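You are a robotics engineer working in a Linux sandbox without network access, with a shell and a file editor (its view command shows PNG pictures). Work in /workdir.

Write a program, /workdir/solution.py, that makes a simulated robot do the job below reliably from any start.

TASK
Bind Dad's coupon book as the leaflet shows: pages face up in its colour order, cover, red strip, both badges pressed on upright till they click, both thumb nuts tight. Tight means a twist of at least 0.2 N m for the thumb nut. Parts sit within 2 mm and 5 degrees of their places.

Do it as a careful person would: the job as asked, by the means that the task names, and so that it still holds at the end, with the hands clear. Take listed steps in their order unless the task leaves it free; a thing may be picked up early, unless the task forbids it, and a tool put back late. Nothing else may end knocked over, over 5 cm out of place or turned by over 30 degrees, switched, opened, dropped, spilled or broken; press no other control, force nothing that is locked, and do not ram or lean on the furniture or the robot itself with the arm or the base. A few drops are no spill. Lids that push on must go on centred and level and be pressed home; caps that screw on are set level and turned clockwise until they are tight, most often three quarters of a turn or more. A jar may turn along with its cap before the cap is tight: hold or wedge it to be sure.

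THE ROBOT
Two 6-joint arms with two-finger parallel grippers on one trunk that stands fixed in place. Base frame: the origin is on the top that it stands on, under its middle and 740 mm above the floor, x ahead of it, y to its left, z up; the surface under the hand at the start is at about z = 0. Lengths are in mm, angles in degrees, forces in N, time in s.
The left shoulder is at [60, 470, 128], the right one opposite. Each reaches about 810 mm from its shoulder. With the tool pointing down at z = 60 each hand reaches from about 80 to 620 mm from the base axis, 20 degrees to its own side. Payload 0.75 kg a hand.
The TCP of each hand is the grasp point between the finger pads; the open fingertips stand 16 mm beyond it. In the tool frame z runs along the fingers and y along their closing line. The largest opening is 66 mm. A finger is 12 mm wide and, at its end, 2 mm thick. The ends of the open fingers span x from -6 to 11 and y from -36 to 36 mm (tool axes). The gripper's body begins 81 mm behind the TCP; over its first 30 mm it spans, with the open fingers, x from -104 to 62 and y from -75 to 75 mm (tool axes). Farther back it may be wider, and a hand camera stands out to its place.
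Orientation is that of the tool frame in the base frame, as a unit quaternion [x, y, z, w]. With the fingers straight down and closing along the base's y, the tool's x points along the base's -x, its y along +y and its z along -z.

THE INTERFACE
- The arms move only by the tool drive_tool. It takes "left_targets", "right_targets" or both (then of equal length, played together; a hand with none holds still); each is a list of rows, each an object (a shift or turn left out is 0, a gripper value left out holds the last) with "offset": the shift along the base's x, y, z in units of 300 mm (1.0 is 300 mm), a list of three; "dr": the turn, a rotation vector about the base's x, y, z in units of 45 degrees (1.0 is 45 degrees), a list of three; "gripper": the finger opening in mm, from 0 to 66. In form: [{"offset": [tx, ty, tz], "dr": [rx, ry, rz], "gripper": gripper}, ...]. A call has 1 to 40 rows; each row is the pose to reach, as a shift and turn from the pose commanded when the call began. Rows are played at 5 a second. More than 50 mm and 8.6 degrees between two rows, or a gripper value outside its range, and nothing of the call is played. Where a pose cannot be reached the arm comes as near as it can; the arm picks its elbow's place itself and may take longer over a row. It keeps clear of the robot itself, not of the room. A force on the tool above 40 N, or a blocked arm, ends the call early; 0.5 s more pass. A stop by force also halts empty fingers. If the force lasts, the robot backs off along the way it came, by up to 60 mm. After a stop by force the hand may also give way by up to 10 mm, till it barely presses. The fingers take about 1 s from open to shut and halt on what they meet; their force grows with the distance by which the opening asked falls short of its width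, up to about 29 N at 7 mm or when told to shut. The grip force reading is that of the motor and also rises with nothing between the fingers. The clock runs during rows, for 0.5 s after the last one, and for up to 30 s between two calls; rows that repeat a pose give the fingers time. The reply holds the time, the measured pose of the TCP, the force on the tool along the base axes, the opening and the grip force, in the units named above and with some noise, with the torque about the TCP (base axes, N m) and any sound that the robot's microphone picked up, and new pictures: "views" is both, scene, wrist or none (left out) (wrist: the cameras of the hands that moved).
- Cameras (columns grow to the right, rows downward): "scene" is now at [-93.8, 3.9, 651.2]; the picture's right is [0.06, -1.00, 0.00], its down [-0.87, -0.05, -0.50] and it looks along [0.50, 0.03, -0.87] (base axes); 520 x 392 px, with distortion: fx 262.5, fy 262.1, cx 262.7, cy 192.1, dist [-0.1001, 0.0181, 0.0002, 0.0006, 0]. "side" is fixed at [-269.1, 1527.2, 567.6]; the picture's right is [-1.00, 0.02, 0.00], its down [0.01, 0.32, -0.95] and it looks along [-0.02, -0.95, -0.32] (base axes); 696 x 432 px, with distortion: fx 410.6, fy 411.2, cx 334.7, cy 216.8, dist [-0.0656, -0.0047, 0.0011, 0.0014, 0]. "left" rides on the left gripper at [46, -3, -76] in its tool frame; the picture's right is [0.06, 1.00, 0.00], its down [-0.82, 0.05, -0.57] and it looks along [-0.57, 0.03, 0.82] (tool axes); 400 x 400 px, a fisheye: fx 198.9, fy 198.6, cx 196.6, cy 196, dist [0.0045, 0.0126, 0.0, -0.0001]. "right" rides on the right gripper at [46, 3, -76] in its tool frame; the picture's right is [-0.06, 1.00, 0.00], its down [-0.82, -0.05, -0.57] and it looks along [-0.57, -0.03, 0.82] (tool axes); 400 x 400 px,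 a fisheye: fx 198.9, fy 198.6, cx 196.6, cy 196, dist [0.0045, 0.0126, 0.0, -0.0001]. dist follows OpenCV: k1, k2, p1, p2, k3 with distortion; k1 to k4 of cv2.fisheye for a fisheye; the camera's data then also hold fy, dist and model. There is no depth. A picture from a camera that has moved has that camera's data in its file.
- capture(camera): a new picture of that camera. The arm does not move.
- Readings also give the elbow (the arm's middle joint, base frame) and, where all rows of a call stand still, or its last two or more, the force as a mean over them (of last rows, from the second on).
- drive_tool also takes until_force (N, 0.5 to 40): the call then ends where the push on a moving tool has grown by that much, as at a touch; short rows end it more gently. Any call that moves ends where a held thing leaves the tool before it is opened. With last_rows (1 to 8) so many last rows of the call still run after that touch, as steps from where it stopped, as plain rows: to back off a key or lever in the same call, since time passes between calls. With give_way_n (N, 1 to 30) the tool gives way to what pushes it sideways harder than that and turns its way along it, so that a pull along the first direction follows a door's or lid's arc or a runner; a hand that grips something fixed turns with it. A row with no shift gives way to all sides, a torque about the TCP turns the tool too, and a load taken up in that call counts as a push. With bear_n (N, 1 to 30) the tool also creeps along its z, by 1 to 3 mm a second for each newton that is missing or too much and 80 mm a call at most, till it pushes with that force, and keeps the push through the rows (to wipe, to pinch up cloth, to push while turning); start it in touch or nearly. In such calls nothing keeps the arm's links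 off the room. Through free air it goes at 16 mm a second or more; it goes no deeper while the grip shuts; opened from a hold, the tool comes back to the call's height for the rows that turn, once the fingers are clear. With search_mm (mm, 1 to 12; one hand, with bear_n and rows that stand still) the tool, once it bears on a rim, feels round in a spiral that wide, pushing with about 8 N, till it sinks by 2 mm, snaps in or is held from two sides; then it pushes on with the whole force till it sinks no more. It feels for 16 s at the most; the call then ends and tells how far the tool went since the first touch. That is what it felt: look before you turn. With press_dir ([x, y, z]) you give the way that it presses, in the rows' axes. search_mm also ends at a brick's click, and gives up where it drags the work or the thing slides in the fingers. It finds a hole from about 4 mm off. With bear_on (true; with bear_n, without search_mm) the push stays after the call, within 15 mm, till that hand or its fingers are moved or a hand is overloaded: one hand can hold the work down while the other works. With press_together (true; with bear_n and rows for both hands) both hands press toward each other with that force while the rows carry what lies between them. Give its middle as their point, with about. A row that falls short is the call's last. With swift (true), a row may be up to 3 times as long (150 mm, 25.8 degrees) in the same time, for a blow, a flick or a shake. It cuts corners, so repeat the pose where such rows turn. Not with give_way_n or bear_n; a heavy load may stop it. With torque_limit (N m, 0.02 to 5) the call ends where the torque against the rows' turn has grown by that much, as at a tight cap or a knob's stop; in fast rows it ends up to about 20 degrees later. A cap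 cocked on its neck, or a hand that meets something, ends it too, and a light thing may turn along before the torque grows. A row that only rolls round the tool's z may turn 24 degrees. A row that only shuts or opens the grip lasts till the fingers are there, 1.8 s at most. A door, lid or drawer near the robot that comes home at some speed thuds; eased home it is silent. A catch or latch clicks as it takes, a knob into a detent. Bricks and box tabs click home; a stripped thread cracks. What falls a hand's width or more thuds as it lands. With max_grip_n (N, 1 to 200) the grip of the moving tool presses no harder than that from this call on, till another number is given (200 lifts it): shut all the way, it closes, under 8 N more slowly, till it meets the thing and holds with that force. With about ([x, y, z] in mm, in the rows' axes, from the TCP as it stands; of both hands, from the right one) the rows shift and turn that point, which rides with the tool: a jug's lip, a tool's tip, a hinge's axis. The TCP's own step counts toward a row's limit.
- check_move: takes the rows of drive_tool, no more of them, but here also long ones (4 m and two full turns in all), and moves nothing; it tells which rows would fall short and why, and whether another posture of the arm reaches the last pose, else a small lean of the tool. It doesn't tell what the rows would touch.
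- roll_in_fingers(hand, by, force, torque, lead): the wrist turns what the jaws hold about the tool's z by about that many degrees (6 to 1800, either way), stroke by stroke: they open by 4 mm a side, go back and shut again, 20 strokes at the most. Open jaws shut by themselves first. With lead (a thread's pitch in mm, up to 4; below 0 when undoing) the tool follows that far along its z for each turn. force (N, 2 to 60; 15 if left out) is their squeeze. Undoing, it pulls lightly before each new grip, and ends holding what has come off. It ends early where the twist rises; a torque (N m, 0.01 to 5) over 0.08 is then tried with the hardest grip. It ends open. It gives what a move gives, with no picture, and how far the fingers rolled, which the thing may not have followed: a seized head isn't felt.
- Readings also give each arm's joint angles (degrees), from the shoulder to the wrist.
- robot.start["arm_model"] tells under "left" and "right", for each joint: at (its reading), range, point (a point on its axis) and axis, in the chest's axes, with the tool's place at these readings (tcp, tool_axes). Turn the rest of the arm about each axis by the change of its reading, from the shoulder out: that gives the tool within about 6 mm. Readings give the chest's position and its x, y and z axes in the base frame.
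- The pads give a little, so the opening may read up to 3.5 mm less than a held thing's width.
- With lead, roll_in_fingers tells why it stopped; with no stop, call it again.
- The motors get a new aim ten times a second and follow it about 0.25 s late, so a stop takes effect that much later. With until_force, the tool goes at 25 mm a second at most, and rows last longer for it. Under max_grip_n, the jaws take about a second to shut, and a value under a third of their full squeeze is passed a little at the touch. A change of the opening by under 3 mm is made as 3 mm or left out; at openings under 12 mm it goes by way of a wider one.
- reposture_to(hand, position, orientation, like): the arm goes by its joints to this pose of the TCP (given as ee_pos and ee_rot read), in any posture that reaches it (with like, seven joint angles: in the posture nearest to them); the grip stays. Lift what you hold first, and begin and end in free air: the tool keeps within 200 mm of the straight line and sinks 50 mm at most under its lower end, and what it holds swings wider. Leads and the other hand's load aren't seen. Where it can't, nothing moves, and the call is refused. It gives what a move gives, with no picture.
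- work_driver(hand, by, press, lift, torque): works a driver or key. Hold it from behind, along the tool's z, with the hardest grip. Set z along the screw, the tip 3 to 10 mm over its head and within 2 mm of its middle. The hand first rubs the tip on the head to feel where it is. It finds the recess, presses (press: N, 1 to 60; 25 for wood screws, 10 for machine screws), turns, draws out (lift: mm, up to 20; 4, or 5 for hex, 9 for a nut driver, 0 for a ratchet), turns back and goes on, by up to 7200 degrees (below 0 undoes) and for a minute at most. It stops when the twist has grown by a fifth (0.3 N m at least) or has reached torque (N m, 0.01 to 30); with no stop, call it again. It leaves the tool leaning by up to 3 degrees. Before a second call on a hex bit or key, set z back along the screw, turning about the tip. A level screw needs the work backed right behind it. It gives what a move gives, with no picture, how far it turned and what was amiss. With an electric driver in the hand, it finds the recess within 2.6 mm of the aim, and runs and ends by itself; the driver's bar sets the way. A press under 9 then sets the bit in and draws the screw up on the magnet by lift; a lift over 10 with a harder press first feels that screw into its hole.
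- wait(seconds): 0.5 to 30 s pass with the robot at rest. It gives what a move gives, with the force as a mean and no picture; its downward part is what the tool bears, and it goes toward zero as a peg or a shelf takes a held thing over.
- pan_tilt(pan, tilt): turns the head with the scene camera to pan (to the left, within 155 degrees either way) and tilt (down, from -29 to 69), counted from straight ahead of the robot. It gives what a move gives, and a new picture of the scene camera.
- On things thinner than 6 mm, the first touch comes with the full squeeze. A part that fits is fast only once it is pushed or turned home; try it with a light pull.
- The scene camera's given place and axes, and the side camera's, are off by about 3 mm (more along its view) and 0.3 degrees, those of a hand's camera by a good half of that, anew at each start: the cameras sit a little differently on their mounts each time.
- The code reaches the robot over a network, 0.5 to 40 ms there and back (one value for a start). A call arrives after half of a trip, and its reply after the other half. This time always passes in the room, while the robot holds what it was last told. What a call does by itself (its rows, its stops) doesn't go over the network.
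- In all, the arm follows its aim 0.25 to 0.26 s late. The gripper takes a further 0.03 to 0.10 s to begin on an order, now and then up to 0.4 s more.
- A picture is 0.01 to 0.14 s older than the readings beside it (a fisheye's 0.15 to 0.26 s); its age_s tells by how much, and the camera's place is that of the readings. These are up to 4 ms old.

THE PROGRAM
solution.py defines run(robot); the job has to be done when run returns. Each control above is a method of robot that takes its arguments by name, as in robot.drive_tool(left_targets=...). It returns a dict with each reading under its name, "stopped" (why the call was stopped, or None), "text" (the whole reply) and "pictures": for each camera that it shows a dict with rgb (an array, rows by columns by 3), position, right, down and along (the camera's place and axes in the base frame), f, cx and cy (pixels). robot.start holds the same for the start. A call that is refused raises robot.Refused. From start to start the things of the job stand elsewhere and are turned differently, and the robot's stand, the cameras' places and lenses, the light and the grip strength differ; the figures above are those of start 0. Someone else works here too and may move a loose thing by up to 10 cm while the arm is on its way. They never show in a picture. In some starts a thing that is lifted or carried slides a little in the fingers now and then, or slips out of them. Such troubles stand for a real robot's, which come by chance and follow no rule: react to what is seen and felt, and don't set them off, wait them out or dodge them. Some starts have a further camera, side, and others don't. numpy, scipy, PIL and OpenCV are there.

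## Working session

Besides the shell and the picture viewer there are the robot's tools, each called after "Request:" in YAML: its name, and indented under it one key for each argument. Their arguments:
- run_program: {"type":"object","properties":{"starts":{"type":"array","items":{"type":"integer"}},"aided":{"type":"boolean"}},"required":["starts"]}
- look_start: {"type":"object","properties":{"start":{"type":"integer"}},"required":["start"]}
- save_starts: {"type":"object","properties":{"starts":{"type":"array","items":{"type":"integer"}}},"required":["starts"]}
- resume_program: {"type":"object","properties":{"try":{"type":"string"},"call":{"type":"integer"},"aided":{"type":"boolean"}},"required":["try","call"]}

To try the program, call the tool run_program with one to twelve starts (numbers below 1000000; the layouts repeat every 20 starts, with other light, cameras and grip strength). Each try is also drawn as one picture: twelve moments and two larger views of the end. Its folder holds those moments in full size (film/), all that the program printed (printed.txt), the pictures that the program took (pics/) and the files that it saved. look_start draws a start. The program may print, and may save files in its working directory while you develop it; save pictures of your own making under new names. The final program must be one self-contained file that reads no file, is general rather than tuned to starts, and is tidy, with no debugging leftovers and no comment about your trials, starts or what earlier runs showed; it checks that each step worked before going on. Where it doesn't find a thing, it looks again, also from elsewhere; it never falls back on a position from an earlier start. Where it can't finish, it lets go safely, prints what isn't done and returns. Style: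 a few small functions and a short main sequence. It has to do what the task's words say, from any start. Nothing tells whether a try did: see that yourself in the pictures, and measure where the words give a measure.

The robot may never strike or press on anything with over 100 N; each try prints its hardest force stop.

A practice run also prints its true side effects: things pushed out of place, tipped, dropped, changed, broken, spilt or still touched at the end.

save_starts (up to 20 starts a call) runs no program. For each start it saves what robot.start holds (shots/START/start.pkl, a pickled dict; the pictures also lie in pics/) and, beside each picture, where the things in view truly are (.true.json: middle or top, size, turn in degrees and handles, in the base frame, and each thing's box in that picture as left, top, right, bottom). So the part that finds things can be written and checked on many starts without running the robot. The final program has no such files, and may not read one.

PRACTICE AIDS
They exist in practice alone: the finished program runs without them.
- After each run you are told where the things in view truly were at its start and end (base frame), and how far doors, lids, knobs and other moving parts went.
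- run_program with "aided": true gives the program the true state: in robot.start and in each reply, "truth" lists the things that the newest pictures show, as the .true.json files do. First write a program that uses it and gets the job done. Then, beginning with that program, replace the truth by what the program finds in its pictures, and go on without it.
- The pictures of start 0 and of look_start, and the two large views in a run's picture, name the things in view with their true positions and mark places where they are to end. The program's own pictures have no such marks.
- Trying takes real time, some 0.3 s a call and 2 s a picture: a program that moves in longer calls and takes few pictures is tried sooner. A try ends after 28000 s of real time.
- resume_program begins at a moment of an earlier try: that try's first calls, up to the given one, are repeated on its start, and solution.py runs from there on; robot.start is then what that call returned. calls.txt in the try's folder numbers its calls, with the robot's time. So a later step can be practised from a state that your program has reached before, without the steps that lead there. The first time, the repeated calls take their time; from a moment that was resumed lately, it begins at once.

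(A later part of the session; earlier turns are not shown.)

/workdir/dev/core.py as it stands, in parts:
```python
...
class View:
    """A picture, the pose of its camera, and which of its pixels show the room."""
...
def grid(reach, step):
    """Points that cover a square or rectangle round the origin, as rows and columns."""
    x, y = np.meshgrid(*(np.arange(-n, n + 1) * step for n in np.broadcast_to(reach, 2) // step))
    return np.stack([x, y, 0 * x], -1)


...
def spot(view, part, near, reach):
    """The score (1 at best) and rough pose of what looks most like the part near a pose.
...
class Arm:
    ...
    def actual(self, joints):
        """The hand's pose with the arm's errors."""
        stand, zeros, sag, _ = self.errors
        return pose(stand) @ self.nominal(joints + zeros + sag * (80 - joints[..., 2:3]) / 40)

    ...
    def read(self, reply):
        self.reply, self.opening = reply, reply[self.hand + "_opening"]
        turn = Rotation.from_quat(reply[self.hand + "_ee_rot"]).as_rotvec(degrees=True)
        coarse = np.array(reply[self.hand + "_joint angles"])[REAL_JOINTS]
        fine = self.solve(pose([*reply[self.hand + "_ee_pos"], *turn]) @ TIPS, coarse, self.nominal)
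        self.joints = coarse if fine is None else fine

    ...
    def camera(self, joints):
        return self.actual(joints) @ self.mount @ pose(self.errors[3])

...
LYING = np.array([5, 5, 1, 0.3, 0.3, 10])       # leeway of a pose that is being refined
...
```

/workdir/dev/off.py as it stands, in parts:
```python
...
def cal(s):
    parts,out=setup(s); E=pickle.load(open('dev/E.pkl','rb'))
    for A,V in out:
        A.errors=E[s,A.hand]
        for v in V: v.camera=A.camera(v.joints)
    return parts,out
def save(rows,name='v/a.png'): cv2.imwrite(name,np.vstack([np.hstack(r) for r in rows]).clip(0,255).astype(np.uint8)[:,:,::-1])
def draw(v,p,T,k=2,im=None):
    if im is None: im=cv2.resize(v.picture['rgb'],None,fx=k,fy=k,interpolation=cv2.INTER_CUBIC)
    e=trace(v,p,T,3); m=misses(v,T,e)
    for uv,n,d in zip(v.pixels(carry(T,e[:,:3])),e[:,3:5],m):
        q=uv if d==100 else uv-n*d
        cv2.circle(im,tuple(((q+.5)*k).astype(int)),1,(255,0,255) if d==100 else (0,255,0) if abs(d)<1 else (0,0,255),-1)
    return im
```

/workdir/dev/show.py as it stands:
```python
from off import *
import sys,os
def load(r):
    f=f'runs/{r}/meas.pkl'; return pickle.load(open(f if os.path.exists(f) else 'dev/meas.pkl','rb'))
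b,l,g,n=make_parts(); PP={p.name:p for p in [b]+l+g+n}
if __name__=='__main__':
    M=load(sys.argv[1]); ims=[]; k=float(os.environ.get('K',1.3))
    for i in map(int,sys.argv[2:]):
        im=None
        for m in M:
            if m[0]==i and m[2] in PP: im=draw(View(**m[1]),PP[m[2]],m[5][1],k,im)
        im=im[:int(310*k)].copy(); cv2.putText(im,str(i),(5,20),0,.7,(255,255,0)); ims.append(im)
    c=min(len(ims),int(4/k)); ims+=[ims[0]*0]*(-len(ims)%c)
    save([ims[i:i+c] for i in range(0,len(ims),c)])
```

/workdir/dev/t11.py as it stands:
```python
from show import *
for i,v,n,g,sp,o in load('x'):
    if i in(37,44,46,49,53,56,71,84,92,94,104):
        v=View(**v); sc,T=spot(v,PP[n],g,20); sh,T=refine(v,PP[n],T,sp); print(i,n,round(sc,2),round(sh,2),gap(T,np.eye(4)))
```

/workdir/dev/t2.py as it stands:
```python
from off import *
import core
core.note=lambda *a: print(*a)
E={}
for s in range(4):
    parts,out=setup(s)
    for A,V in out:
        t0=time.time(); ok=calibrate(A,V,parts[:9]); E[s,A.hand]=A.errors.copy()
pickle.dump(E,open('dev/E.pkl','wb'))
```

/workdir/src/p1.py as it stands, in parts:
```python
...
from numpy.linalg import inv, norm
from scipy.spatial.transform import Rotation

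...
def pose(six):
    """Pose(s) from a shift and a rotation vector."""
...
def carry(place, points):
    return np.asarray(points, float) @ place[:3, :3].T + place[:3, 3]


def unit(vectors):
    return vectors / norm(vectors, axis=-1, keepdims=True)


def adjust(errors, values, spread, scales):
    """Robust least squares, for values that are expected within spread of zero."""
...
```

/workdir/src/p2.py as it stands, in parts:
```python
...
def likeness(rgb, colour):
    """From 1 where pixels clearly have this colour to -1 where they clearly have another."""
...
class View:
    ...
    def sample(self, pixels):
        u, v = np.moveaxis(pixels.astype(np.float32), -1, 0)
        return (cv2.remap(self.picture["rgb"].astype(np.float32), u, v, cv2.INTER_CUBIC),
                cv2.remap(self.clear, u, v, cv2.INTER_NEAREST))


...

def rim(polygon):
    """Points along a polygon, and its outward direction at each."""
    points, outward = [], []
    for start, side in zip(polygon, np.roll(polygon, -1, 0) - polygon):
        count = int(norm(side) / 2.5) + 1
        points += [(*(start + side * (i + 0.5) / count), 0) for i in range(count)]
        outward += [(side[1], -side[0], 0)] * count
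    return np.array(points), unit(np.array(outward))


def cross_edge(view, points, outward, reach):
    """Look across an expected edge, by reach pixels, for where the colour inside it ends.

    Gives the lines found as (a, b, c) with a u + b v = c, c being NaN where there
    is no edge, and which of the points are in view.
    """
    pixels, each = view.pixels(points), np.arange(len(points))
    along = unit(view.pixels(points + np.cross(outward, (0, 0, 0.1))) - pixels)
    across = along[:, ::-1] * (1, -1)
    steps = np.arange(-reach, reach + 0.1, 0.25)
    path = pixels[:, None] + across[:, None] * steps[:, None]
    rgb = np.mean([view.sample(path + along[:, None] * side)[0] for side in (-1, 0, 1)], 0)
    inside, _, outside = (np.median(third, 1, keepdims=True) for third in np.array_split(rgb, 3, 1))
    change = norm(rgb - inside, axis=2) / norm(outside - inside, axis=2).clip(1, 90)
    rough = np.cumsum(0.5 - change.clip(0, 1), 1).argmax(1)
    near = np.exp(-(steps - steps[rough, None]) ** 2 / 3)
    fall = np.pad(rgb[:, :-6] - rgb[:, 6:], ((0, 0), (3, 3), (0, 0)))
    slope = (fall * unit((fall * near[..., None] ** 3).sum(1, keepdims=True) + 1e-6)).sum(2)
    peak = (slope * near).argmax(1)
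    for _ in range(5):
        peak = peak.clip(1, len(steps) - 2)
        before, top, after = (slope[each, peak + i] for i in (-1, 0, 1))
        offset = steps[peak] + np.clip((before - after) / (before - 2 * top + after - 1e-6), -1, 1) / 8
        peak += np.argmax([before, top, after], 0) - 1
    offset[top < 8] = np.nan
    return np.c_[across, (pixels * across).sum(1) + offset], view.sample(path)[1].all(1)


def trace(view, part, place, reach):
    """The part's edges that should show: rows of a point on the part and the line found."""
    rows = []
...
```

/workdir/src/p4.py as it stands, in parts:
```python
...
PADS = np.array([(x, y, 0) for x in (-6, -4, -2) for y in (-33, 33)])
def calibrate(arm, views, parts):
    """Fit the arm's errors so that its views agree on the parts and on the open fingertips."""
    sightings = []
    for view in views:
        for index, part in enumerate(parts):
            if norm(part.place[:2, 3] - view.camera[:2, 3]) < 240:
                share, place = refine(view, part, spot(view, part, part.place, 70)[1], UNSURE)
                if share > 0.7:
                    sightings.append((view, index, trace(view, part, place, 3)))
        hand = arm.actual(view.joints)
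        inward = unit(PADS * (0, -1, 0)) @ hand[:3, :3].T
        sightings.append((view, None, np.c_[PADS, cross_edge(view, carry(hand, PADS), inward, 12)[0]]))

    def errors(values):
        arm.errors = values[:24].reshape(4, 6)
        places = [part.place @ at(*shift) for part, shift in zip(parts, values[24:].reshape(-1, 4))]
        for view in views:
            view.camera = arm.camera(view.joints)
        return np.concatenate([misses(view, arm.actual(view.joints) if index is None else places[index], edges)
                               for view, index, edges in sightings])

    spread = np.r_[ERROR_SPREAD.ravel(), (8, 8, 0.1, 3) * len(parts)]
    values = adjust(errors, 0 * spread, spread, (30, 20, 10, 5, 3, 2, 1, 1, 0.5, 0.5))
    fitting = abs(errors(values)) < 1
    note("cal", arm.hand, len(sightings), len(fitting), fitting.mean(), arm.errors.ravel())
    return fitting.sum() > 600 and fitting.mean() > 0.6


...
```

View /workdir/v/a.png

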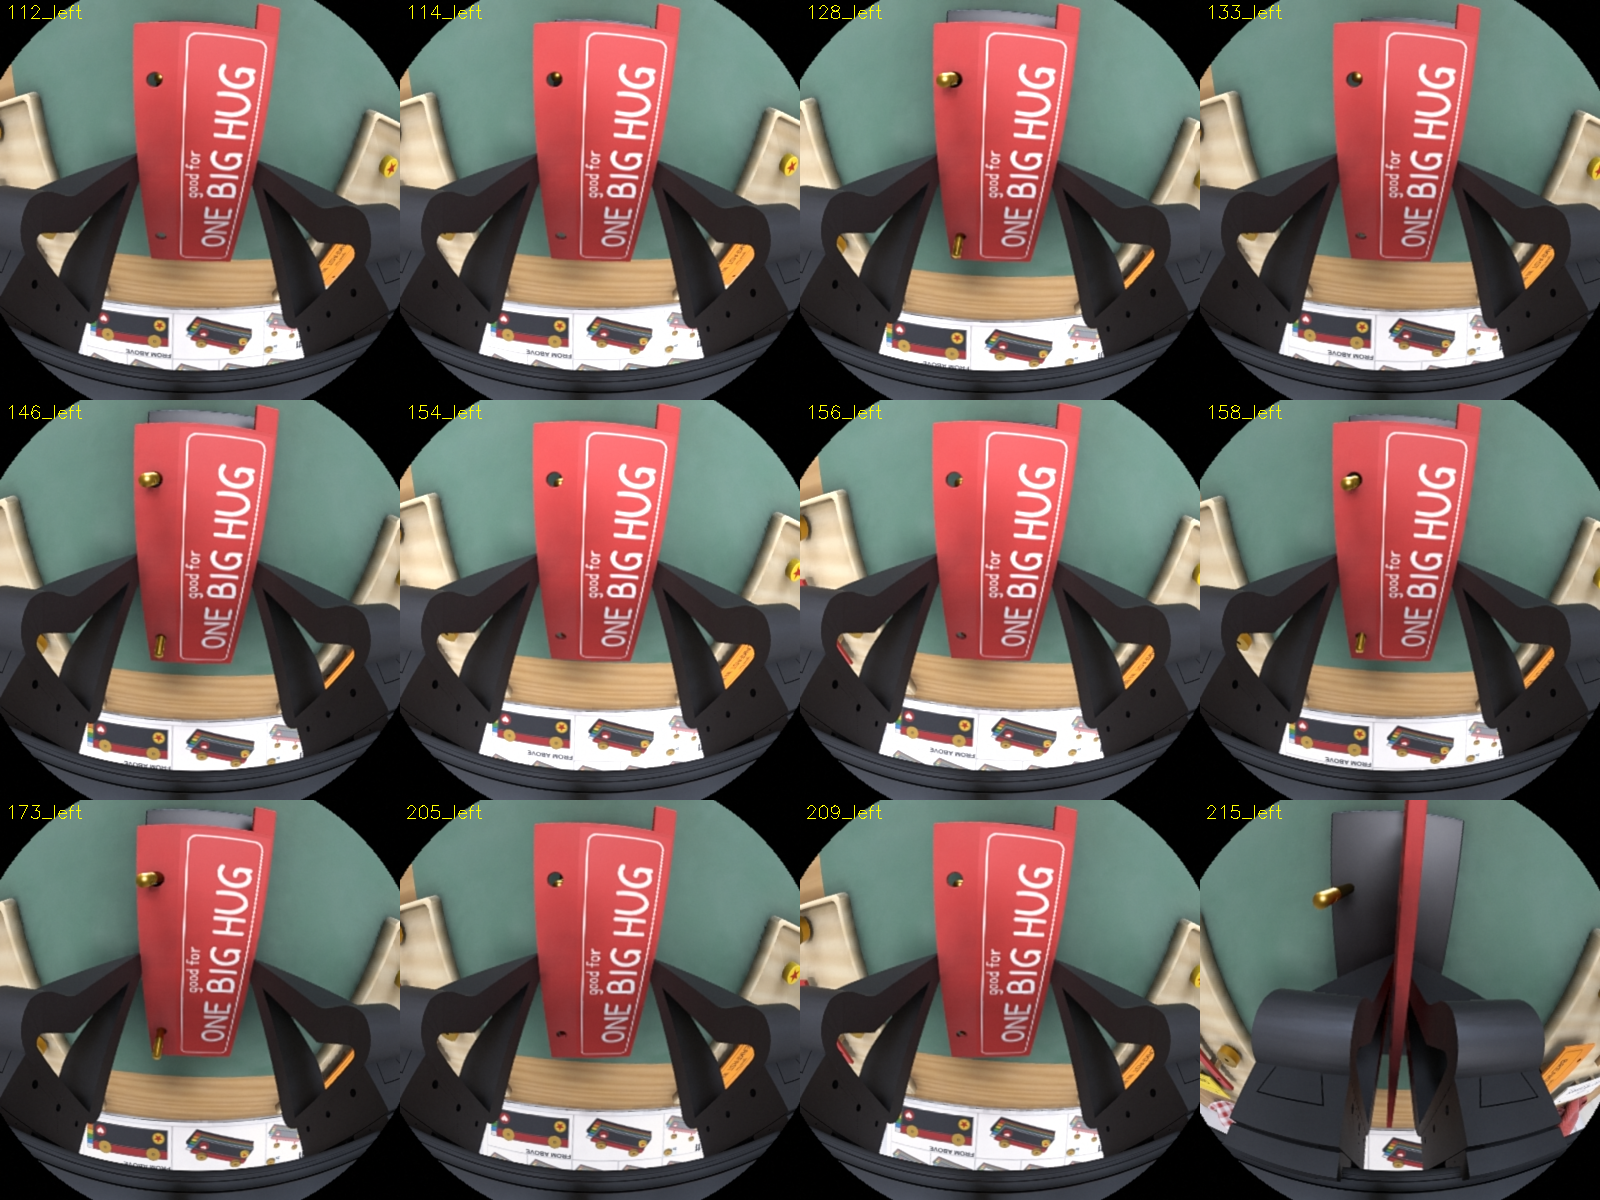

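```bash
cd /workdir && grep -n "see\|=====" runs/008_start1/printed.txt | cut -c1-110 | head -70
```

```text
16:35  see back board 0.69 0.88 [247.67 -60.79   7.16   0.    -0.2   -0.71] [-2.33 -0.79  0.16  0.   -0.2  -0.
18:37  see back board 0.66 0.89 [247.67 -61.18   6.56  -0.03  -0.34  -0.54] [ 0.   -0.39 -0.6  -0.03 -0.14  0.
23:44  see back board 0.47 0.58 [247.15 -61.33   2.77  -0.32  -4.77  -0.06] [-0.51 -0.16 -3.59 -0.32 -4.54  0.
25:46  see back board 0.59 0.81 [247.94 -58.64  34.67  -0.27  -2.12  -1.34] [-0.23  1.07  2.94  0.2   2.73 -0.
27:49  see back board 0.72 0.92 [ 229.16    5.51    7.43    0.03   -0.68 -179.64] [ 0.63  0.09  1.59 -0.18 -0.
29:53  see back board 0.65 0.92 [ 228.4     5.36    6.94    0.24    0.02 -179.42] [-0.6   0.36 -0.06  0.01 -0.
30:56  see back board 0.71 0.94 [ 240.08    4.74    8.08    0.1    -0.01 -178.65] [11.66 -0.62  1.08 -0.   -0.
31:56 ===== red page 153.0
32:58  see red page 0.83 0.98 [336.67 343.24  20.83  -0.02  -0.03  90.32] [ 2.67 -0.76 -0.17  0.01 -0.03  3.32
34:60  see red page 0.84 0.98 [336.53 343.3   21.18   0.1   -0.   -89.54] [-0.14  0.06  0.35  0.05 -0.03  0.14
39:67  see red page 0.74 0.98 [336.59 343.51  21.12   0.07   0.08 -89.64] [ 0.18  0.1   0.15 -0.05 -0.01 -0.1 
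41:69  see red page 0.75 0.98 [337.36 342.76  52.63   0.33  -0.35 -89.52] [-0.06 -0.02 -0.09 -0.02 -0.05 -0.  
43:71  see back board 0.74 0.98 [ 239.36    4.79    8.06    0.1    -0.   -178.97] [-0.72  0.05 -0.01  0.    0.
44:73  see red page 0.75 0.97 [ 246.32    7.46   63.39    0.57    0.53 -178.69] [-0.02  0.03  0.28 -0.16  0.22
55:84  see red page 0.74 0.98 [ 246.01    4.12   55.72   -0.17   -0.11 -178.46] [ 0.09  0.01 -0.   -0.05  0.03
58:86  see red page 0.6 0.85 [ 245.23    4.47   18.69   -0.01   -2.57 -179.21] [-0.41 -0.96  2.79 -1.92  0.11 
60:90  see red page 0.65 0.81 [ 244.71   -1.84   13.77    0.29   -0.02 -178.6 ] [-1.37 -6.72  3.77 -0.01 -0.19
61:90 ===== orange page 221.9
62:92  see orange page 0.76 0.99 [367.16 198.99  20.78  -0.     0.04   0.57] [ 3.16  2.99 -0.22 -0.    0.04  0
64:94  see orange page 0.53 0.63 [379.51 199.28  20.22   0.03  -0.13  -0.1 ] [12.35  0.29 -0.56  0.03 -0.17 -0
68:100  see orange page 0.27 0.34 [378.61 202.52  14.19   0.38 -10.27  -2.26] [  0.05   3.45  -4.83   0.33 -10
70:102  see orange page 0.3 0.38 [374.9  205.24  31.37   1.12 -21.89  -6.57] [ -5.42   4.33 -12.37   0.67 -11.
72:104  see red page 0.46 0.89 [ 245.04  -10.63   14.04    0.28   -0.05 -178.66] [ 0.33 -8.79  0.26 -0.02  0.0
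73:106  see orange page 0.43 0.56 [ 233.27    4.71   78.93   17.79    0.24 -173.25] [-11.31   3.86  11.05  -0.
80:113  see orange page 0.53 0.96 [ 256.86   -0.52   61.59    8.07   -0.02 -176.88] [11.68  1.58  4.52  0.18 -
84:115  see orange page 0.36 0.21 [252.95  -5.6   22.94  -1.1   -0.38 175.26] [ 4.79 -7.31 -0.59  0.18  0.05 -
86:119  see orange page 0.72 0.72 [ 247.14  -12.46    8.35    0.12    0.1  -177.45] [  2.39 -10.62  -4.65   0.
87:122  see orange page 0.65 0.72 [ 260.39  -10.      5.46    0.09    0.   -178.27] [13.24  2.44 -7.54  0.   -
88:122 ===== yellow page 297.4
89:124  see yellow page 0.83 0.99 [ 431.51 -311.39   22.4     0.04   -0.01  -88.24] [ 1.51  0.61  1.4   0.02 -
91:126  see yellow page 0.9 0.98 [ 431.53 -311.18   22.66   -0.09   -0.16  -88.22] [ 0.02  0.21  0.26 -0.17 -0
96:133  see yellow page 0.73 0.97 [ 431.83 -311.07   22.94   -0.07   -0.35  -88.12] [ 0.39  0.02  0.69 -0.03 -
98:135  see yellow page 0.77 0.96 [ 432.8  -310.22   53.15    0.24    0.17  -88.16] [ 0.22 -0.25 -0.37  0.4   
100:137  see orange page 0.41 0.73 [ 249.82   -6.43    5.1     0.08   -0.02 -177.97] [-10.57   3.57  -0.36  -0
101:139  see yellow page 0.77 0.97 [ 260.68  -12.91   55.94    0.03   -0.98 -178.73] [ 0.07  0.11  0.31 -0.17 
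113:151  see yellow page 0.52 0.72 [ 258.89  -12.64   49.79    0.41   -1.89 -179.01] [-0.71 -1.97  4.35 -1.26 
117:153  see yellow page 0.0 0.0 [270.32  -0.46  26.64  -0.11  -0.2  -91.28] [ 9.7  10.3  -0.03 -0.08  0.3  87
119:157  see yellow page 0.11 0.23 [289.29 -16.35  15.13   0.     0.03 165.05] [ 28.89  -6.35  -0.87  -0.02   
```

```bash
cd /workdir && cp src/p2.py dev/p2_old.py && python3 - <<'E'
s=open('src/p2.py').read()
s=s[:s.index('def rim(')]+'''def rim(polygon):
    """Points along a polygon, equally many on each side, and its outward direction at each."""
    points, outward, count = [], [], 120 // len(polygon)
    for start, side in zip(polygon, np.roll(polygon, -1, 0) - polygon):
        shares = np.linspace(0, 1, min(count, int(norm(side) / 2) + 1) + 2)[1:-1]
        points += [(*(start + side * share), 0) for share in shares]
        outward += [(side[1], -side[0], 0)] * len(shares)
    return np.array(points), unit(np.array(outward))


class Edges:
    """How sharply a picture changes on short paths across the expected edges of a thing."""

    def __init__(self, view, place, points, outward, reach):
        pixels = view.pixels(carry(place, points))
        along = unit(view.pixels(carry(place, points + np.cross(outward, (0, 0, 0.1)))) - pixels)
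        across, self.steps = along[:, ::-1] * (1, -1), np.arange(-reach, reach + 0.1, 0.25)
        path = pixels[:, None] + across[:, None] * self.steps[:, None]
        change = sum(sign * view.sample(path + (across * sign * 0.75 + along * side)[:, None])[0]
                     for sign in (-1, 1) for side in (-1, 0, 1))
        clear = view.sample(path)[1]
        shown = clear[:, abs(self.steps) <= 2].all(1)
        self.view, self.points, self.pixels, self.across = view, points[shown], pixels[shown], across[shown]
        self.strength = (norm(change, axis=2) / 3 * clear)[shown]
        weight = (self.strength - self.strength.max(1, keepdims=True) * 0.8).clip(1e-9)
        self.found = np.where(self.strength.max(1) > 9, weight @ self.steps / weight.sum(1), 100)

    def offsets(self, place):
        """How far along each path the edge would lie if the thing were at this place."""
        return ((self.view.pixels(carry(place, self.points)) - self.pixels) * self.across).sum(1)

    def misses(self, place):
        return self.offsets(place) - self.found


def trace(view, part, place, reach):
    """The part's edges that show crisply: its mark, and its rim where the side below is hidden."""
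    points, outward = np.concatenate([rim(polygon) for polygon in np.array(part.outline, ndmin=3)], 1)
    far = (((inv(place) @ view.camera)[:3, 3] - points) * outward).sum(1) < 0
    edges = [(points[far], outward[far])] + ([rim(part.mark)] if part.small else [])
    return Edges(view, place, *np.concatenate(edges, 1), reach)


def snap(edges, guess, spread):
    """The change of pose that lays most edges on sharp lines, by trying ever fewer and finer ones."""
    slope = np.array([edges.offsets(guess @ pose(step)) for step in np.eye(6) / 100]) * 100
    evidence, each = np.tanh(edges.strength / 20) ** 2, np.arange(len(edges.points))
    scatter = np.random.default_rng(0).normal(size=(9, 4000, 6))
    trials = scatter[0] * spread
    for slack, shake in zip((25, 21, 17, 13, 9, 7, 5, 3), scatter[1:]):
        cells = ((trials @ slope - edges.steps[0]) * 4 + 0.5).astype(int).clip(0, len(edges.steps) - 1)
        scores = maximum_filter1d(evidence, slack)[each, cells].sum(1) - norm(trials / spread, axis=1) ** 2 / 4
        best = trials[scores.argsort()[-80:]]
        trials = best.repeat(50, 0) + shake * np.minimum(best.std(0) / 2, np.multiply(spread, slack / 50))
    return best[-1]


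def refine(view, part, guess, spread):
    """Fit the part's edges to the picture. Gives the share of them that fit, and the pose."""
    change = snap(trace(view, part, guess, 30), guess, spread)
    for _ in range(2):
        edges = trace(view, part, guess @ pose(change), 2)
        change = adjust(lambda six: edges.misses(guess @ pose(six)), change, spread, (1, 0.5, 0.4))
    place = guess @ pose(change)
    return (abs(edges.misses(place)) < 0.8).sum() / max(len(edges.points), 30), place


'''
open('src/p2.py','w').write(s)
s=open('src/p1.py').read()
s=s.replace("from scipy.spatial","from scipy.ndimage import maximum_filter1d\nfrom scipy.spatial")
open('src/p1.py','w').write(s)
s=open('src/p4.py').read()
s=s.replace("sightings.append((view, index, trace(view, part, place, 3)))","sightings.append((trace(view, part, place, 2), index))")
a=s.index("        hand = arm.actual(view.joints)"); b=s.index("\n    def errors")
s=s[:a]+"        sightings.append((Edges(view, arm.actual(view.joints), PADS, unit(PADS * (0, 1, 0)), 12), None))\n"+s[b:]
s=s.replace("""[misses(view, arm.actual(view.joints) if index is None else places[index], edges)
                               for view, index, edges in sightings]""","""[edges.misses(arm.actual(edges.view.joints) if index is None else places[index])
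                               for edges, index in sightings]""")
open('src/p4.py','w').write(s)
s=open('dev/off.py').read()
s=s[:s.index("    e=trace")]+'''    e=trace(v,p,T,2); m=e.misses(T)
    for uv,n,d in zip(e.pixels,e.across,m):
        q=uv if abs(d)>50 else uv-n*d
        cv2.circle(im,tuple(((q+.5)*k).astype(int)),1,(255,0,255) if abs(d)>50 else (0,255,0) if abs(d)<.8 else (0,0,255),-1)
    return im
'''
open('dev/off.py','w').write(s)
E
dev/build.sh dev/x4.py dev/hook.py; (python3 dev/t2.py > /tmp/t2.txt &  python3 dev/t11.py; wait); cat /tmp/t2.txt; time python3 dev/t4.py
```

```text
37 back board 0.89 0.76 [246.83 -61.1    6.44   0.01  -0.34  -0.58]
44 back board 0.68 0.78 [246.94 -60.21   7.58  -0.09  -0.27  -1.08]
46 back board 0.65 0.87 [248.1  -58.6   36.37  -0.22  -0.26  -1.38]
49 back board 0.76 0.88 [ 228.54    5.44    7.39    0.57   -0.54 -179.53]
53 back board 0.85 0.88 [ 228.42    5.33    7.01    0.14    0.   -179.41]
56 back board 0.86 0.79 [ 240.07    4.73    7.95    0.11   -0.03 -178.67]
71 back board 0.74 0.98 [ 239.52    4.8     8.07    0.09   -0.   -179.06]
84 red page 0.74 0.91 [ 245.96    4.18   55.67   -0.19   -0.39 -178.46]
92 orange page 0.87 0.96 [367.18 198.97  20.88   0.04   0.05   0.55]
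94 orange page 0.77 0.97 [366.67 198.93  21.45  -0.02   0.09   0.34]
104 red page 0.46 0.65 [ 244.26   15.99   13.4     0.27   -0.01 -178.64]
cal left 111 5093 0.44551344983310426 [ 0.93 -0.89 -8.4  -0.28 -2.25 -0.07  1.06 -1.39  2.72 -2.93 -2.79 -0.99 -0.    0.38  0.02  0.03  0.18  0.01 -3.27  1.35  2.68  0.1  -0.13 -0.03]
cal right 122 5607 0.7986445514535402 [ 0.13  1.21  0.23 -0.23 -0.28  0.03  0.49 -0.02  0.71 -1.71 -0.94  5.45  0.05 -0.01 -0.02  0.03  0.09 -0.04 -1.78  0.53  0.15 -0.3   0.03  0.09]
cal left 113 4728 0.37542301184433163 [-3.91  4.86 -2.68  0.52  1.21  0.27 -0.34 -0.95 -0.19  0.86 -1.57 -2.48 -0.03  0.48  0.06  0.06 -1.    0.04 -2.45  0.77 -0.71  0.22  0.13  0.15]
cal right 121 5546 0.7737107825459791 [-1.08 -0.76  0.68 -0.04 -0.16 -0.07 -0.02  0.2  -0.03  0.75 -0.88  1.79 -0.   -0.06 -0.04 -0.02  0.1   0.    0.42 -0.88 -2.91 -0.28  0.06  0.05]
cal left 110 4965 0.41168177240684795 [ 0.64  1.92 -1.77  0.23  0.61 -0.   -0.8  -1.69  1.59  0.45 -1.18  0.61 -0.08  0.64  0.24  0.02 -0.9   0.05 -1.77  3.86  0.62  0.46 -0.32 -0.2 ]
cal right 115 5356 0.8190814040328603 [-5.33 -0.37  0.13  0.05  0.05 -0.26  1.78  0.28 -0.72 -3.4  -2.07 -2.01 -0.01 -0.04 -0.13 -0.06  0.18 -0.02 -0.8   2.44 -2.59 -0.31 -0.09 -0.07]
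cal left 95 3820 0.506544502617801 [ 1.74  0.11 -6.03 -0.38 -0.22 -0.07 -0.79 -0.91  0.03  1.46  0.66 -4.15 -0.    0.25 -0.18  0.05  0.16  0.04 -2.1   2.73 -3.13 -0.08 -0.08  0.01]
cal right 114 5093 0.7484783035538976 [ 3.07 -0.17 -2.74  0.05 -0.37  0.15 -0.96  0.04 -0.19  1.4   2.3  -0.08 -0.04 -0.06  0.01 -0.07  0.02 -0.05  0.02  1.19 -1.45 -0.27  0.06  0.04]
0 left back board 8 min [0.77 0.8 ] mean [0.85 0.9  0.05 0.78] sd [0.22 0.33 0.54 0.02 0.02 0.24]
0 left red page 12 min [0.66 0.36] mean [ 0.77  0.71 -2.09  0.63] sd [6.56 2.89 1.62 0.11 0.02 0.59]
0 left orange page 9 min [0.74 0.69] mean [ 0.81  0.85 -0.45 -0.06] sd [0.41 1.5  0.47 0.03 0.05 0.82]
0 left green page 8 min [0.67 0.24] mean [ 0.75  0.52 -1.36  0.57] sd [3.86 6.51 2.45 0.08 0.02 1.42]
0 left star badge 10 min [0.53 0.2 ] mean [ 0.69  0.72 -0.16  0.47] sd [2.   1.63 0.04 0.01 0.   0.74]
0 right back board 3 min [0.71 0.95] mean [0.81 0.96 0.39 0.58] sd [0.44 0.51 0.92 0.01 0.01 0.07]
0 right yellow page 5 min [0.71 0.86] mean [ 0.79  0.93 -0.22  0.01] sd [0.25 0.36 0.2  0.02 0.01 0.09]
0 right blue page 7 min [0.65 0.73] mean [0.77 0.92 0.04 0.11] sd [2.07 0.26 0.13 0.01 0.02 0.4 ]
0 right cover 16 min [0.68 0.63] mean [ 0.82  0.97 -0.03 -0.03] sd [0.39 0.24 0.16 0.02 0.01 0.11]
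0 right strip 8 min [0.62 0.69] mean [ 0.75  0.96 -0.1  -0.03] sd [0.19 5.35 0.13 0.   0.01 0.07]
0 right first thumb nut 3 min [0.74 0.32] mean [ 0.77  0.77 -0.22 -0.44] sd [6.59 1.17 0.13 0.   0.   0.14]
0 right heart badge 5 min [0.67 0.73] mean [ 0.69  0.87 -0.15  1.73] sd [0.21 0.35 0.02 0.01 0.   1.43]
0 right second thumb nut 14 min [0.76 0.28] mean [ 0.82  0.91 -0.16 -0.49] sd [4.56 0.69 0.07 0.01 0.   0.49]
1 left red page 11 min [0.61 0.58] mean [ 0.72  0.86 -0.69  0.9 ] sd [1.57 4.43 0.73 0.05 0.01 0.42]
1 left orange page 11 min [0.73 0.67] mean [ 0.84  0.89 -0.43  0.83] sd [1.21 2.34 0.7  0.03 0.05 0.44]
1 left green page 10 min [0.57 0.46] mean [ 0.71  0.71 -0.36  0.99] sd [2.75 1.27 0.37 0.03 0.02 1.45]
1 left star badge 14 min [0.27 0.39] mean [ 0.66  0.89 -0.06 -0.63] sd [ 8.71 10.22  0.22  0.01  0.01  5.07]
1 right back board 9 min [0.7 0.8] mean [ 0.84  0.91 -0.09 -0.18] sd [0.52 0.36 0.52 0.01 0.02 0.21]
1 right yellow page 5 min [0.67 0.88] mean [0.76 0.96 0.1  0.59] sd [0.07 0.13 0.13 0.02 0.02 0.08]
1 right blue page 8 min [0.59 0.75] mean [0.74 0.93 0.12 0.59] sd [0.64 0.38 0.17 0.03 0.02 0.15]
1 right cover 14 min [0.74 0.93] mean [ 0.82  0.99 -0.17  0.55] sd [0.22 0.16 0.27 0.04 0.02 0.11]
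1 right strip 9 min [0.65 0.96] mean [ 0.79  0.99 -0.05  0.5 ] sd [0.2  0.14 0.12 0.   0.01 0.09]
1 right first thumb nut 7 min [0.4  0.92] mean [ 0.68  0.99 -0.06 -0.39] sd [0.28 0.34 0.1  0.01 0.01 0.22]
1 right heart badge 5 min [0.68 0.71] mean [ 0.69  0.85 -0.14  2.05] sd [0.24 0.17 0.02 0.01 0.   2.02]
1 right second thumb nut 15 min [0.71 1.  ] mean [ 0.81  1.   -0.17 -0.19] sd [0.25 0.32 0.08 0.01 0.   1.21]
2 left back board 9 min [0.7  0.65] mean [ 0.82  0.85 -0.03  1.06] sd [0.68 0.49 1.   0.02 0.02 0.23]
2 left star badge 11 min [0.27 0.49] mean [ 0.65  0.9  -0.11  0.46] sd [1.89 0.93 0.04 0.   0.   0.97]
2 right back board 10 min [0.79 0.78] mean [0.88 0.92 0.2  0.48] sd [0.45 0.55 0.84 0.02 0.02 0.27]
2 right first thumb nut 3 min [0.77 0.38] mean [ 0.77  0.79 -0.26  0.02] sd [5.84 0.92 0.1  0.   0.   0.45]
2 right heart badge 5 min [0.66 0.71] mean [ 0.67  0.81 -0.13  1.31] sd [0.44 0.36 0.02 0.01 0.   1.74]
2 right second thumb nut 12 min [0.67 0.96] mean [ 0.8   1.   -0.19 -0.53] sd [0.41 0.49 0.1  0.01 0.   0.53]
3 left back board 9 min [0.76 0.5 ] mean [ 0.86  0.71 -1.34  0.31] sd [0.92 0.69 1.95 0.02 0.02 0.32]
3 left star badge 13 min [0.42 0.35] mean [ 0.66  0.85 -0.13  0.24] sd [1.84 3.58 0.07 0.01 0.   0.9 ]
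3 right back board 8 min [0.59 0.65] mean [ 0.81  0.87  0.06 -0.28] sd [0.62 0.51 0.61 0.01 0.02 0.2 ]
3 right first thumb nut 5 min [0.82 0.27] mean [ 0.85  0.72 -0.26 -0.82] sd [6.27 2.41 0.11 0.   0.   0.68]
3 right heart badge 5 min [0.67 0.69] mean [ 0.68  0.8  -0.13  1.16] sd [0.62 0.6  0.02 0.01 0.   1.49]
3 right second thumb nut 14 min [0.76 0.4 ] mean [ 0.81  0.95 -0.19 -0.68] sd [1.15 3.28 0.07 0.   0.   1.31]
real	1m6.903s
user	1m42.720s
sys	0m2.464s
```

```bash
cd /workdir && python3 - <<'E'
s=open('src/p2.py').read()
s=s[:s.index('class Edges')]+'''class Edges:
    """Where the edges of a thing truly run, looked for across the expected ones by reach pixels.

    A good edge is sharp, is no thin printed line, and is where the thing's colour ends.
    """

    def __init__(self, view, place, points, outward, colour, reach):
        pixels = view.pixels(carry(place, points))
        along = unit(view.pixels(carry(place, points + np.cross(outward, (0, 0, 0.1)))) - pixels)
        across, steps = along[:, ::-1] * (1, -1), np.arange(-reach - 3, reach + 3, 0.25)
        path = pixels[:, None] + across[:, None] * steps[:, None]
        rgb, clear = zip(*(view.sample(path + along[:, None] * side) for side in (-1, 0, 1)))
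        rgb, clear = np.mean(rgb, 0), np.all(clear, 0)
        sharp = norm(fall(rgb, 3), axis=2)
        merit = (np.tanh(np.minimum(sharp, norm(fall(rgb, 10), axis=2)) / 30)
                 + 0.4 * fall(likeness(rgb, colour), 5) - 0.7 * (steps / reach) ** 2)
        before, after = np.roll(sharp, 1, 1), np.roll(sharp, -1, 1)
        peaks = (sharp > np.maximum(before, after).clip(8)) & (abs(steps) <= reach) & clear
        exact = np.where(peaks, steps + (after - before) / (2 * sharp - before - after).clip(1e-6) / 8, 100)
        found = exact[np.arange(len(points)), (merit + 100 * peaks).argmax(1)]
        shown = clear[:, abs(steps) <= 3].all(1)
        self.view, self.points, self.across = view, points[shown], across[shown]
        self.pixels = (pixels + across * found[:, None])[shown]

    def misses(self, place):
        """By how many pixels the edges of the thing at this place miss those that were found."""
        return ((self.view.pixels(carry(place, self.points)) - self.pixels) * self.across).sum(1)


def fall(rows, span):
    return np.roll(rows, span, 1) - np.roll(rows, -span, 1)


def trace(view, part, place, reach):
    """The part's edges that show crisply: its mark, and its rim where the side below is hidden."""
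    points, outward = np.concatenate([rim(polygon) for polygon in np.array(part.outline, ndmin=3)], 1)
    far = (((inv(place) @ view.camera)[:3, 3] - points) * outward).sum(1) < 0
    edges = [(points[far], outward[far])] + ([rim(part.mark[::-1])] if part.small else [])
    return Edges(view, place, *np.concatenate(edges, 1), part.colour, reach)


def refine(view, part, guess, spread):
    """Fit the part's edges to the picture. Gives the share of them that fit, and the pose."""
    change = np.zeros(6)
    for reach in (4, 3, 2) if part.small else (12, 8, 4, 2):
        edges = trace(view, part, guess @ pose(change), reach)
        change = adjust(lambda six: edges.misses(guess @ pose(six)), change, spread, np.divide(reach, (2, 4, 6)))
    place = guess @ pose(change)
    return (abs(edges.misses(place)) < 1).sum() / max(len(edges.points), 30), place


'''
open('src/p2.py','w').write(s)
s=open('src/p1.py').read()
s=s.replace("from scipy.ndimage import maximum_filter1d\n","")
open('src/p1.py','w').write(s)
s=open('src/p4.py').read()
s=s.replace("unit(PADS * (0, 1, 0)), 12)","unit(PADS * (0, -1, 0)), \"black\", 12)")
open('src/p4.py','w').write(s)
s=open('dev/off.py').read()
s=s.replace("zip(e.pixels,e.across,m)","zip(v.pixels(carry(T,e.points)),e.across,m)").replace("<.8","<1")
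open('dev/off.py','w').write(s)
E
dev/build.sh dev/x4.py dev/hook.py; (python3 dev/t2.py > /tmp/t2.txt &  python3 dev/t11.py; wait); cat /tmp/t2.txt; time python3 dev/t4.py
```

```text
37 back board 0.89 0.87 [247.77 -61.11   6.86  -0.03  -0.26  -0.53]
44 back board 0.68 0.9 [247.   -60.19   7.61  -0.11  -0.25  -1.09]
46 back board 0.65 0.92 [248.1  -58.61  36.39  -0.18  -0.24  -1.38]
49 back board 0.76 0.95 [ 228.61    5.49    7.58    0.23   -0.37 -179.61]
53 back board 0.85 0.97 [ 228.49    5.65    7.2    -0.02   -0.   -179.92]
56 back board 0.86 0.93 [ 240.14    4.94    8.28   -0.11   -0.02 -178.98]
71 back board 0.74 0.97 [ 239.48    4.79    8.07    0.09   -0.   -179.03]
84 red page 0.74 0.96 [ 245.99    4.13   55.75   -0.16   -0.19 -178.46]
92 orange page 0.87 0.97 [367.17 198.92  20.88   0.     0.05   0.58]
94 orange page 0.77 0.97 [366.69 198.91  21.43  -0.01   0.08   0.35]
104 red page 0.46 0.83 [ 245.12  -10.84   14.04    0.28   -0.05 -178.44]
cal left 118 5481 0.9144316730523627 [-3.11 -0.91 -0.17  0.14 -0.21  0.13  1.5   0.76 -0.54 -3.49 -1.19 -1.14  0.01 -0.06  0.07  0.03 -0.02 -0.06 -3.28  2.13 -0.34 -0.06 -0.11 -0.02]
cal right 123 5541 0.9592131384226674 [ 0.16  1.17  0.38 -0.08 -0.46  0.03  0.49  0.23  0.58 -1.71 -0.88  5.47  0.04 -0.06  0.04  0.04  0.02 -0.04 -1.76  0.71 -0.1  -0.29  0.02  0.09]
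cal left 119 5437 0.931763840353136 [-0.83  0.62  1.23 -0.04  0.15  0.05 -0.02 -0.28  0.25  0.52 -0.8  -2.78  0.01 -0.05  0.06 -0.01 -0.1   0.01 -1.45  0.26 -1.8  -0.18 -0.02  0.03]
cal right 124 5704 0.9552945301542777 [-1.64 -0.67  1.52  0.13 -0.32 -0.1  -0.09  0.48 -0.22  0.74 -0.82  1.83 -0.01 -0.1  -0.05 -0.01  0.07  0.01  0.29 -1.05 -2.87 -0.31  0.09  0.07]
cal left 118 5807 0.9209574651282935 [ 1.69 -0.38  1.21 -0.17 -0.24 -0.09 -0.26  0.11  0.49  0.06  0.24  0.57 -0.02 -0.05  0.22 -0.01 -0.23 -0.03 -2.98  2.75 -2.77 -0.25 -0.03  0.02]
cal right 118 5493 0.9626797742581468 [-5.26 -0.27  0.22  0.03  0.16 -0.25  1.76  0.22 -0.69 -3.39 -2.05 -2.01 -0.   -0.03 -0.14 -0.05  0.21 -0.02 -0.77  2.51 -2.69 -0.3  -0.1  -0.07]
cal left 116 5571 0.9145575300664154 [ 0.28  0.35  1.47 -0.24  0.33 -0.   -0.43 -0.08 -0.36  1.33  0.69 -4.11  0.    0.15 -0.09 -0.02 -0.02  0.02 -2.06  2.91 -3.02  0.03 -0.1  -0.  ]
cal right 122 5720 0.9337412587412588 [ 3.22 -0.19 -1.16  0.05 -0.24  0.16 -0.92  0.13 -0.21  1.36  2.29 -0.01 -0.04 -0.02 -0.02 -0.07  0.02 -0.04  0.09  0.92 -1.06 -0.26  0.04  0.02]
0 left back board 8 min [0.74 0.93] mean [ 0.86  0.96  0.49 -0.19] sd [0.37 0.21 0.43 0.02 0.02 0.17]
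0 left red page 13 min [0.65 0.77] mean [ 0.74  0.95 -0.21 -0.1 ] sd [0.2  0.26 0.24 0.02 0.01 0.11]
0 left orange page 10 min [0.76 0.95] mean [ 0.83  0.97 -0.15 -0.1 ] sd [0.2  0.18 0.14 0.01 0.02 0.07]
0 left green page 8 min [0.71 0.96] mean [ 0.76  0.98  0.02 -0.12] sd [0.16 0.2  0.19 0.03 0.01 0.1 ]
0 left star badge 10 min [0.53 1.  ] mean [ 0.68  1.   -0.06 -0.09] sd [0.33 0.32 0.04 0.   0.   0.44]
0 right back board 3 min [0.71 0.95] mean [0.81 0.98 0.4  0.52] sd [0.57 0.45 1.07 0.01 0.01 0.04]
0 right yellow page 5 min [0.71 0.96] mean [ 0.79  0.99 -0.17 -0.02] sd [0.24 0.33 0.06 0.02 0.01 0.09]
0 right blue page 7 min [0.65 0.95] mean [ 0.77  0.97  0.03 -0.07] sd [0.24 0.24 0.1  0.01 0.01 0.15]
0 right cover 16 min [0.68 0.98] mean [ 0.82  1.   -0.09 -0.01] sd [0.28 0.22 0.16 0.03 0.01 0.1 ]
0 right strip 8 min [0.62 0.98] mean [ 0.75  1.   -0.03 -0.02] sd [0.31 0.19 0.06 0.   0.   0.06]
0 right first thumb nut 3 min [0.74 1.  ] mean [ 0.76  1.   -0.1  -0.05] sd [0.38 0.18 0.02 0.   0.   0.81]
0 right heart badge 5 min [0.67 1.  ] mean [ 0.69  1.   -0.11  1.76] sd [0.25 0.3  0.02 0.   0.   1.58]
0 right second thumb nut 14 min [0.75 1.  ] mean [ 0.82  1.   -0.12 -0.08] sd [0.25 0.16 0.05 0.01 0.   1.09]
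1 left red page 10 min [0.61 0.94] mean [ 0.74  0.96 -0.18  0.07] sd [0.19 0.17 0.22 0.02 0.01 0.12]
1 left orange page 10 min [0.74 0.93] mean [0.85 0.97 0.01 0.07] sd [0.15 0.19 0.19 0.01 0.02 0.12]
1 left green page 10 min [0.57 0.8 ] mean [0.74 0.95 0.12 0.01] sd [0.18 0.18 0.18 0.03 0.01 0.06]
1 left star badge 14 min [0.27 0.16] mean [ 0.65  0.94 -0.05  2.6 ] sd [1.06 8.24 0.02 0.   0.   9.08]
1 right back board 9 min [0.7  0.84] mean [ 0.84  0.94 -0.03 -0.32] sd [0.48 0.39 0.56 0.01 0.02 0.19]
1 right yellow page 5 min [0.68 0.97] mean [0.76 0.99 0.07 0.43] sd [0.13 0.14 0.13 0.02 0.01 0.08]
1 right blue page 8 min [0.58 0.92] mean [0.76 0.98 0.05 0.41] sd [0.76 0.46 0.16 0.02 0.02 0.08]
1 right cover 14 min [0.75 0.97] mean [ 0.82  1.   -0.25  0.39] sd [0.22 0.16 0.29 0.03 0.02 0.11]
1 right strip 9 min [0.63 0.98] mean [ 0.78  1.   -0.07  0.36] sd [0.21 0.14 0.12 0.   0.01 0.07]
1 right first thumb nut 7 min [0.41 0.98] mean [ 0.68  0.99 -0.07 -0.45] sd [0.37 0.25 0.09 0.   0.01 0.78]
1 right heart badge 5 min [0.67 1.  ] mean [ 0.69  1.   -0.11  1.83] sd [0.25 0.23 0.02 0.01 0.   1.77]
1 right second thumb nut 15 min [0.71 1.  ] mean [ 0.81  1.   -0.13  0.02] sd [0.19 0.34 0.05 0.01 0.   1.99]
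2 left back board 9 min [0.69 0.75] mean [ 0.83  0.92  0.27 -0.08] sd [0.3  0.3  0.37 0.02 0.02 0.14]
2 left star badge 12 min [0.27 0.98] mean [ 0.65  0.99 -0.04  0.13] sd [0.43 0.24 0.03 0.   0.   0.45]
2 right back board 10 min [0.79 0.82] mean [0.88 0.96 0.16 0.5 ] sd [0.46 0.52 0.89 0.02 0.02 0.25]
2 right first thumb nut 3 min [0.77 1.  ] mean [ 0.78  1.   -0.14 -0.66] sd [0.14 0.32 0.03 0.   0.   0.47]
2 right heart badge 5 min [0.67 1.  ] mean [ 0.68  1.   -0.1   1.  ] sd [0.38 0.38 0.03 0.01 0.   1.57]
2 right second thumb nut 12 min [0.66 0.98] mean [ 0.8   1.   -0.14  1.22] sd [0.37 0.53 0.07 0.   0.   2.02]
3 left back board 9 min [0.78 0.49] mean [ 0.86  0.79 -0.03  0.22] sd [0.39 0.55 1.07 0.01 0.02 0.36]
3 left star badge 13 min [0.44 0.92] mean [ 0.66  0.99 -0.02 -0.09] sd [0.34 0.21 0.03 0.   0.   0.6 ]
3 right back board 8 min [0.59 0.83] mean [ 0.81  0.93  0.23 -0.36] sd [0.34 0.33 0.68 0.01 0.03 0.21]
3 right first thumb nut 5 min [0.83 1.  ] mean [ 0.84  1.   -0.1  -1.21] sd [0.27 0.31 0.02 0.   0.   1.83]
3 right heart badge 5 min [0.67 1.  ] mean [ 0.69  1.   -0.11  1.12] sd [0.67 0.48 0.03 0.01 0.   1.57]
3 right second thumb nut 14 min [0.75 1.  ] mean [ 0.81  1.   -0.13 -0.37] sd [0.42 0.47 0.04 0.   0.   2.66]
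real	1m12.784s
user	1m6.105s
sys	0m2.949s
```

```bash
cd /workdir && cat > dev/t12.py <<'E'
from show import *
ims=[]
def crop(v,p,T,k):
    im=draw(v,p,T,k); c=(v.pixels(carry(T,rim(p.outline)[0])).mean(0)*k).astype(int)
    return cv2.copyMakeBorder(im,300,300,300,300,0)[c[1]:c[1]+600,c[0]:c[0]+600]
parts,out=cal(3); A,V=out[0]; p=parts[0]; R=[]
for v in V:
    d=p.place[:3,3]-v.camera[:3,3]
    if norm(d[:2])>-(.55+.4*p.small)*d[2] or not v.sample(v.pixels(carry(p.place,grid(14,7))))[1].all(): continue
    sc,T=spot(v,p,p.place,60); sh,T=refine(v,p,T,LYING); R.append((sh,crop(v,p,T,3)))
R.sort(key=lambda r:r[0]); ims=[r[1] for r in R[:2]]
for i,v,n,g,sp,o in load('x'):
    if i in(37,56):
        v=View(**v); sc,T=spot(v,PP[n],g,20); sh,T=refine(v,PP[n],T,sp); ims.append(crop(v,PP[n],T,2.7))
save([ims[:2],ims[2:4]])
E
python3 dev/t12.py
```

```text
(no output)
```

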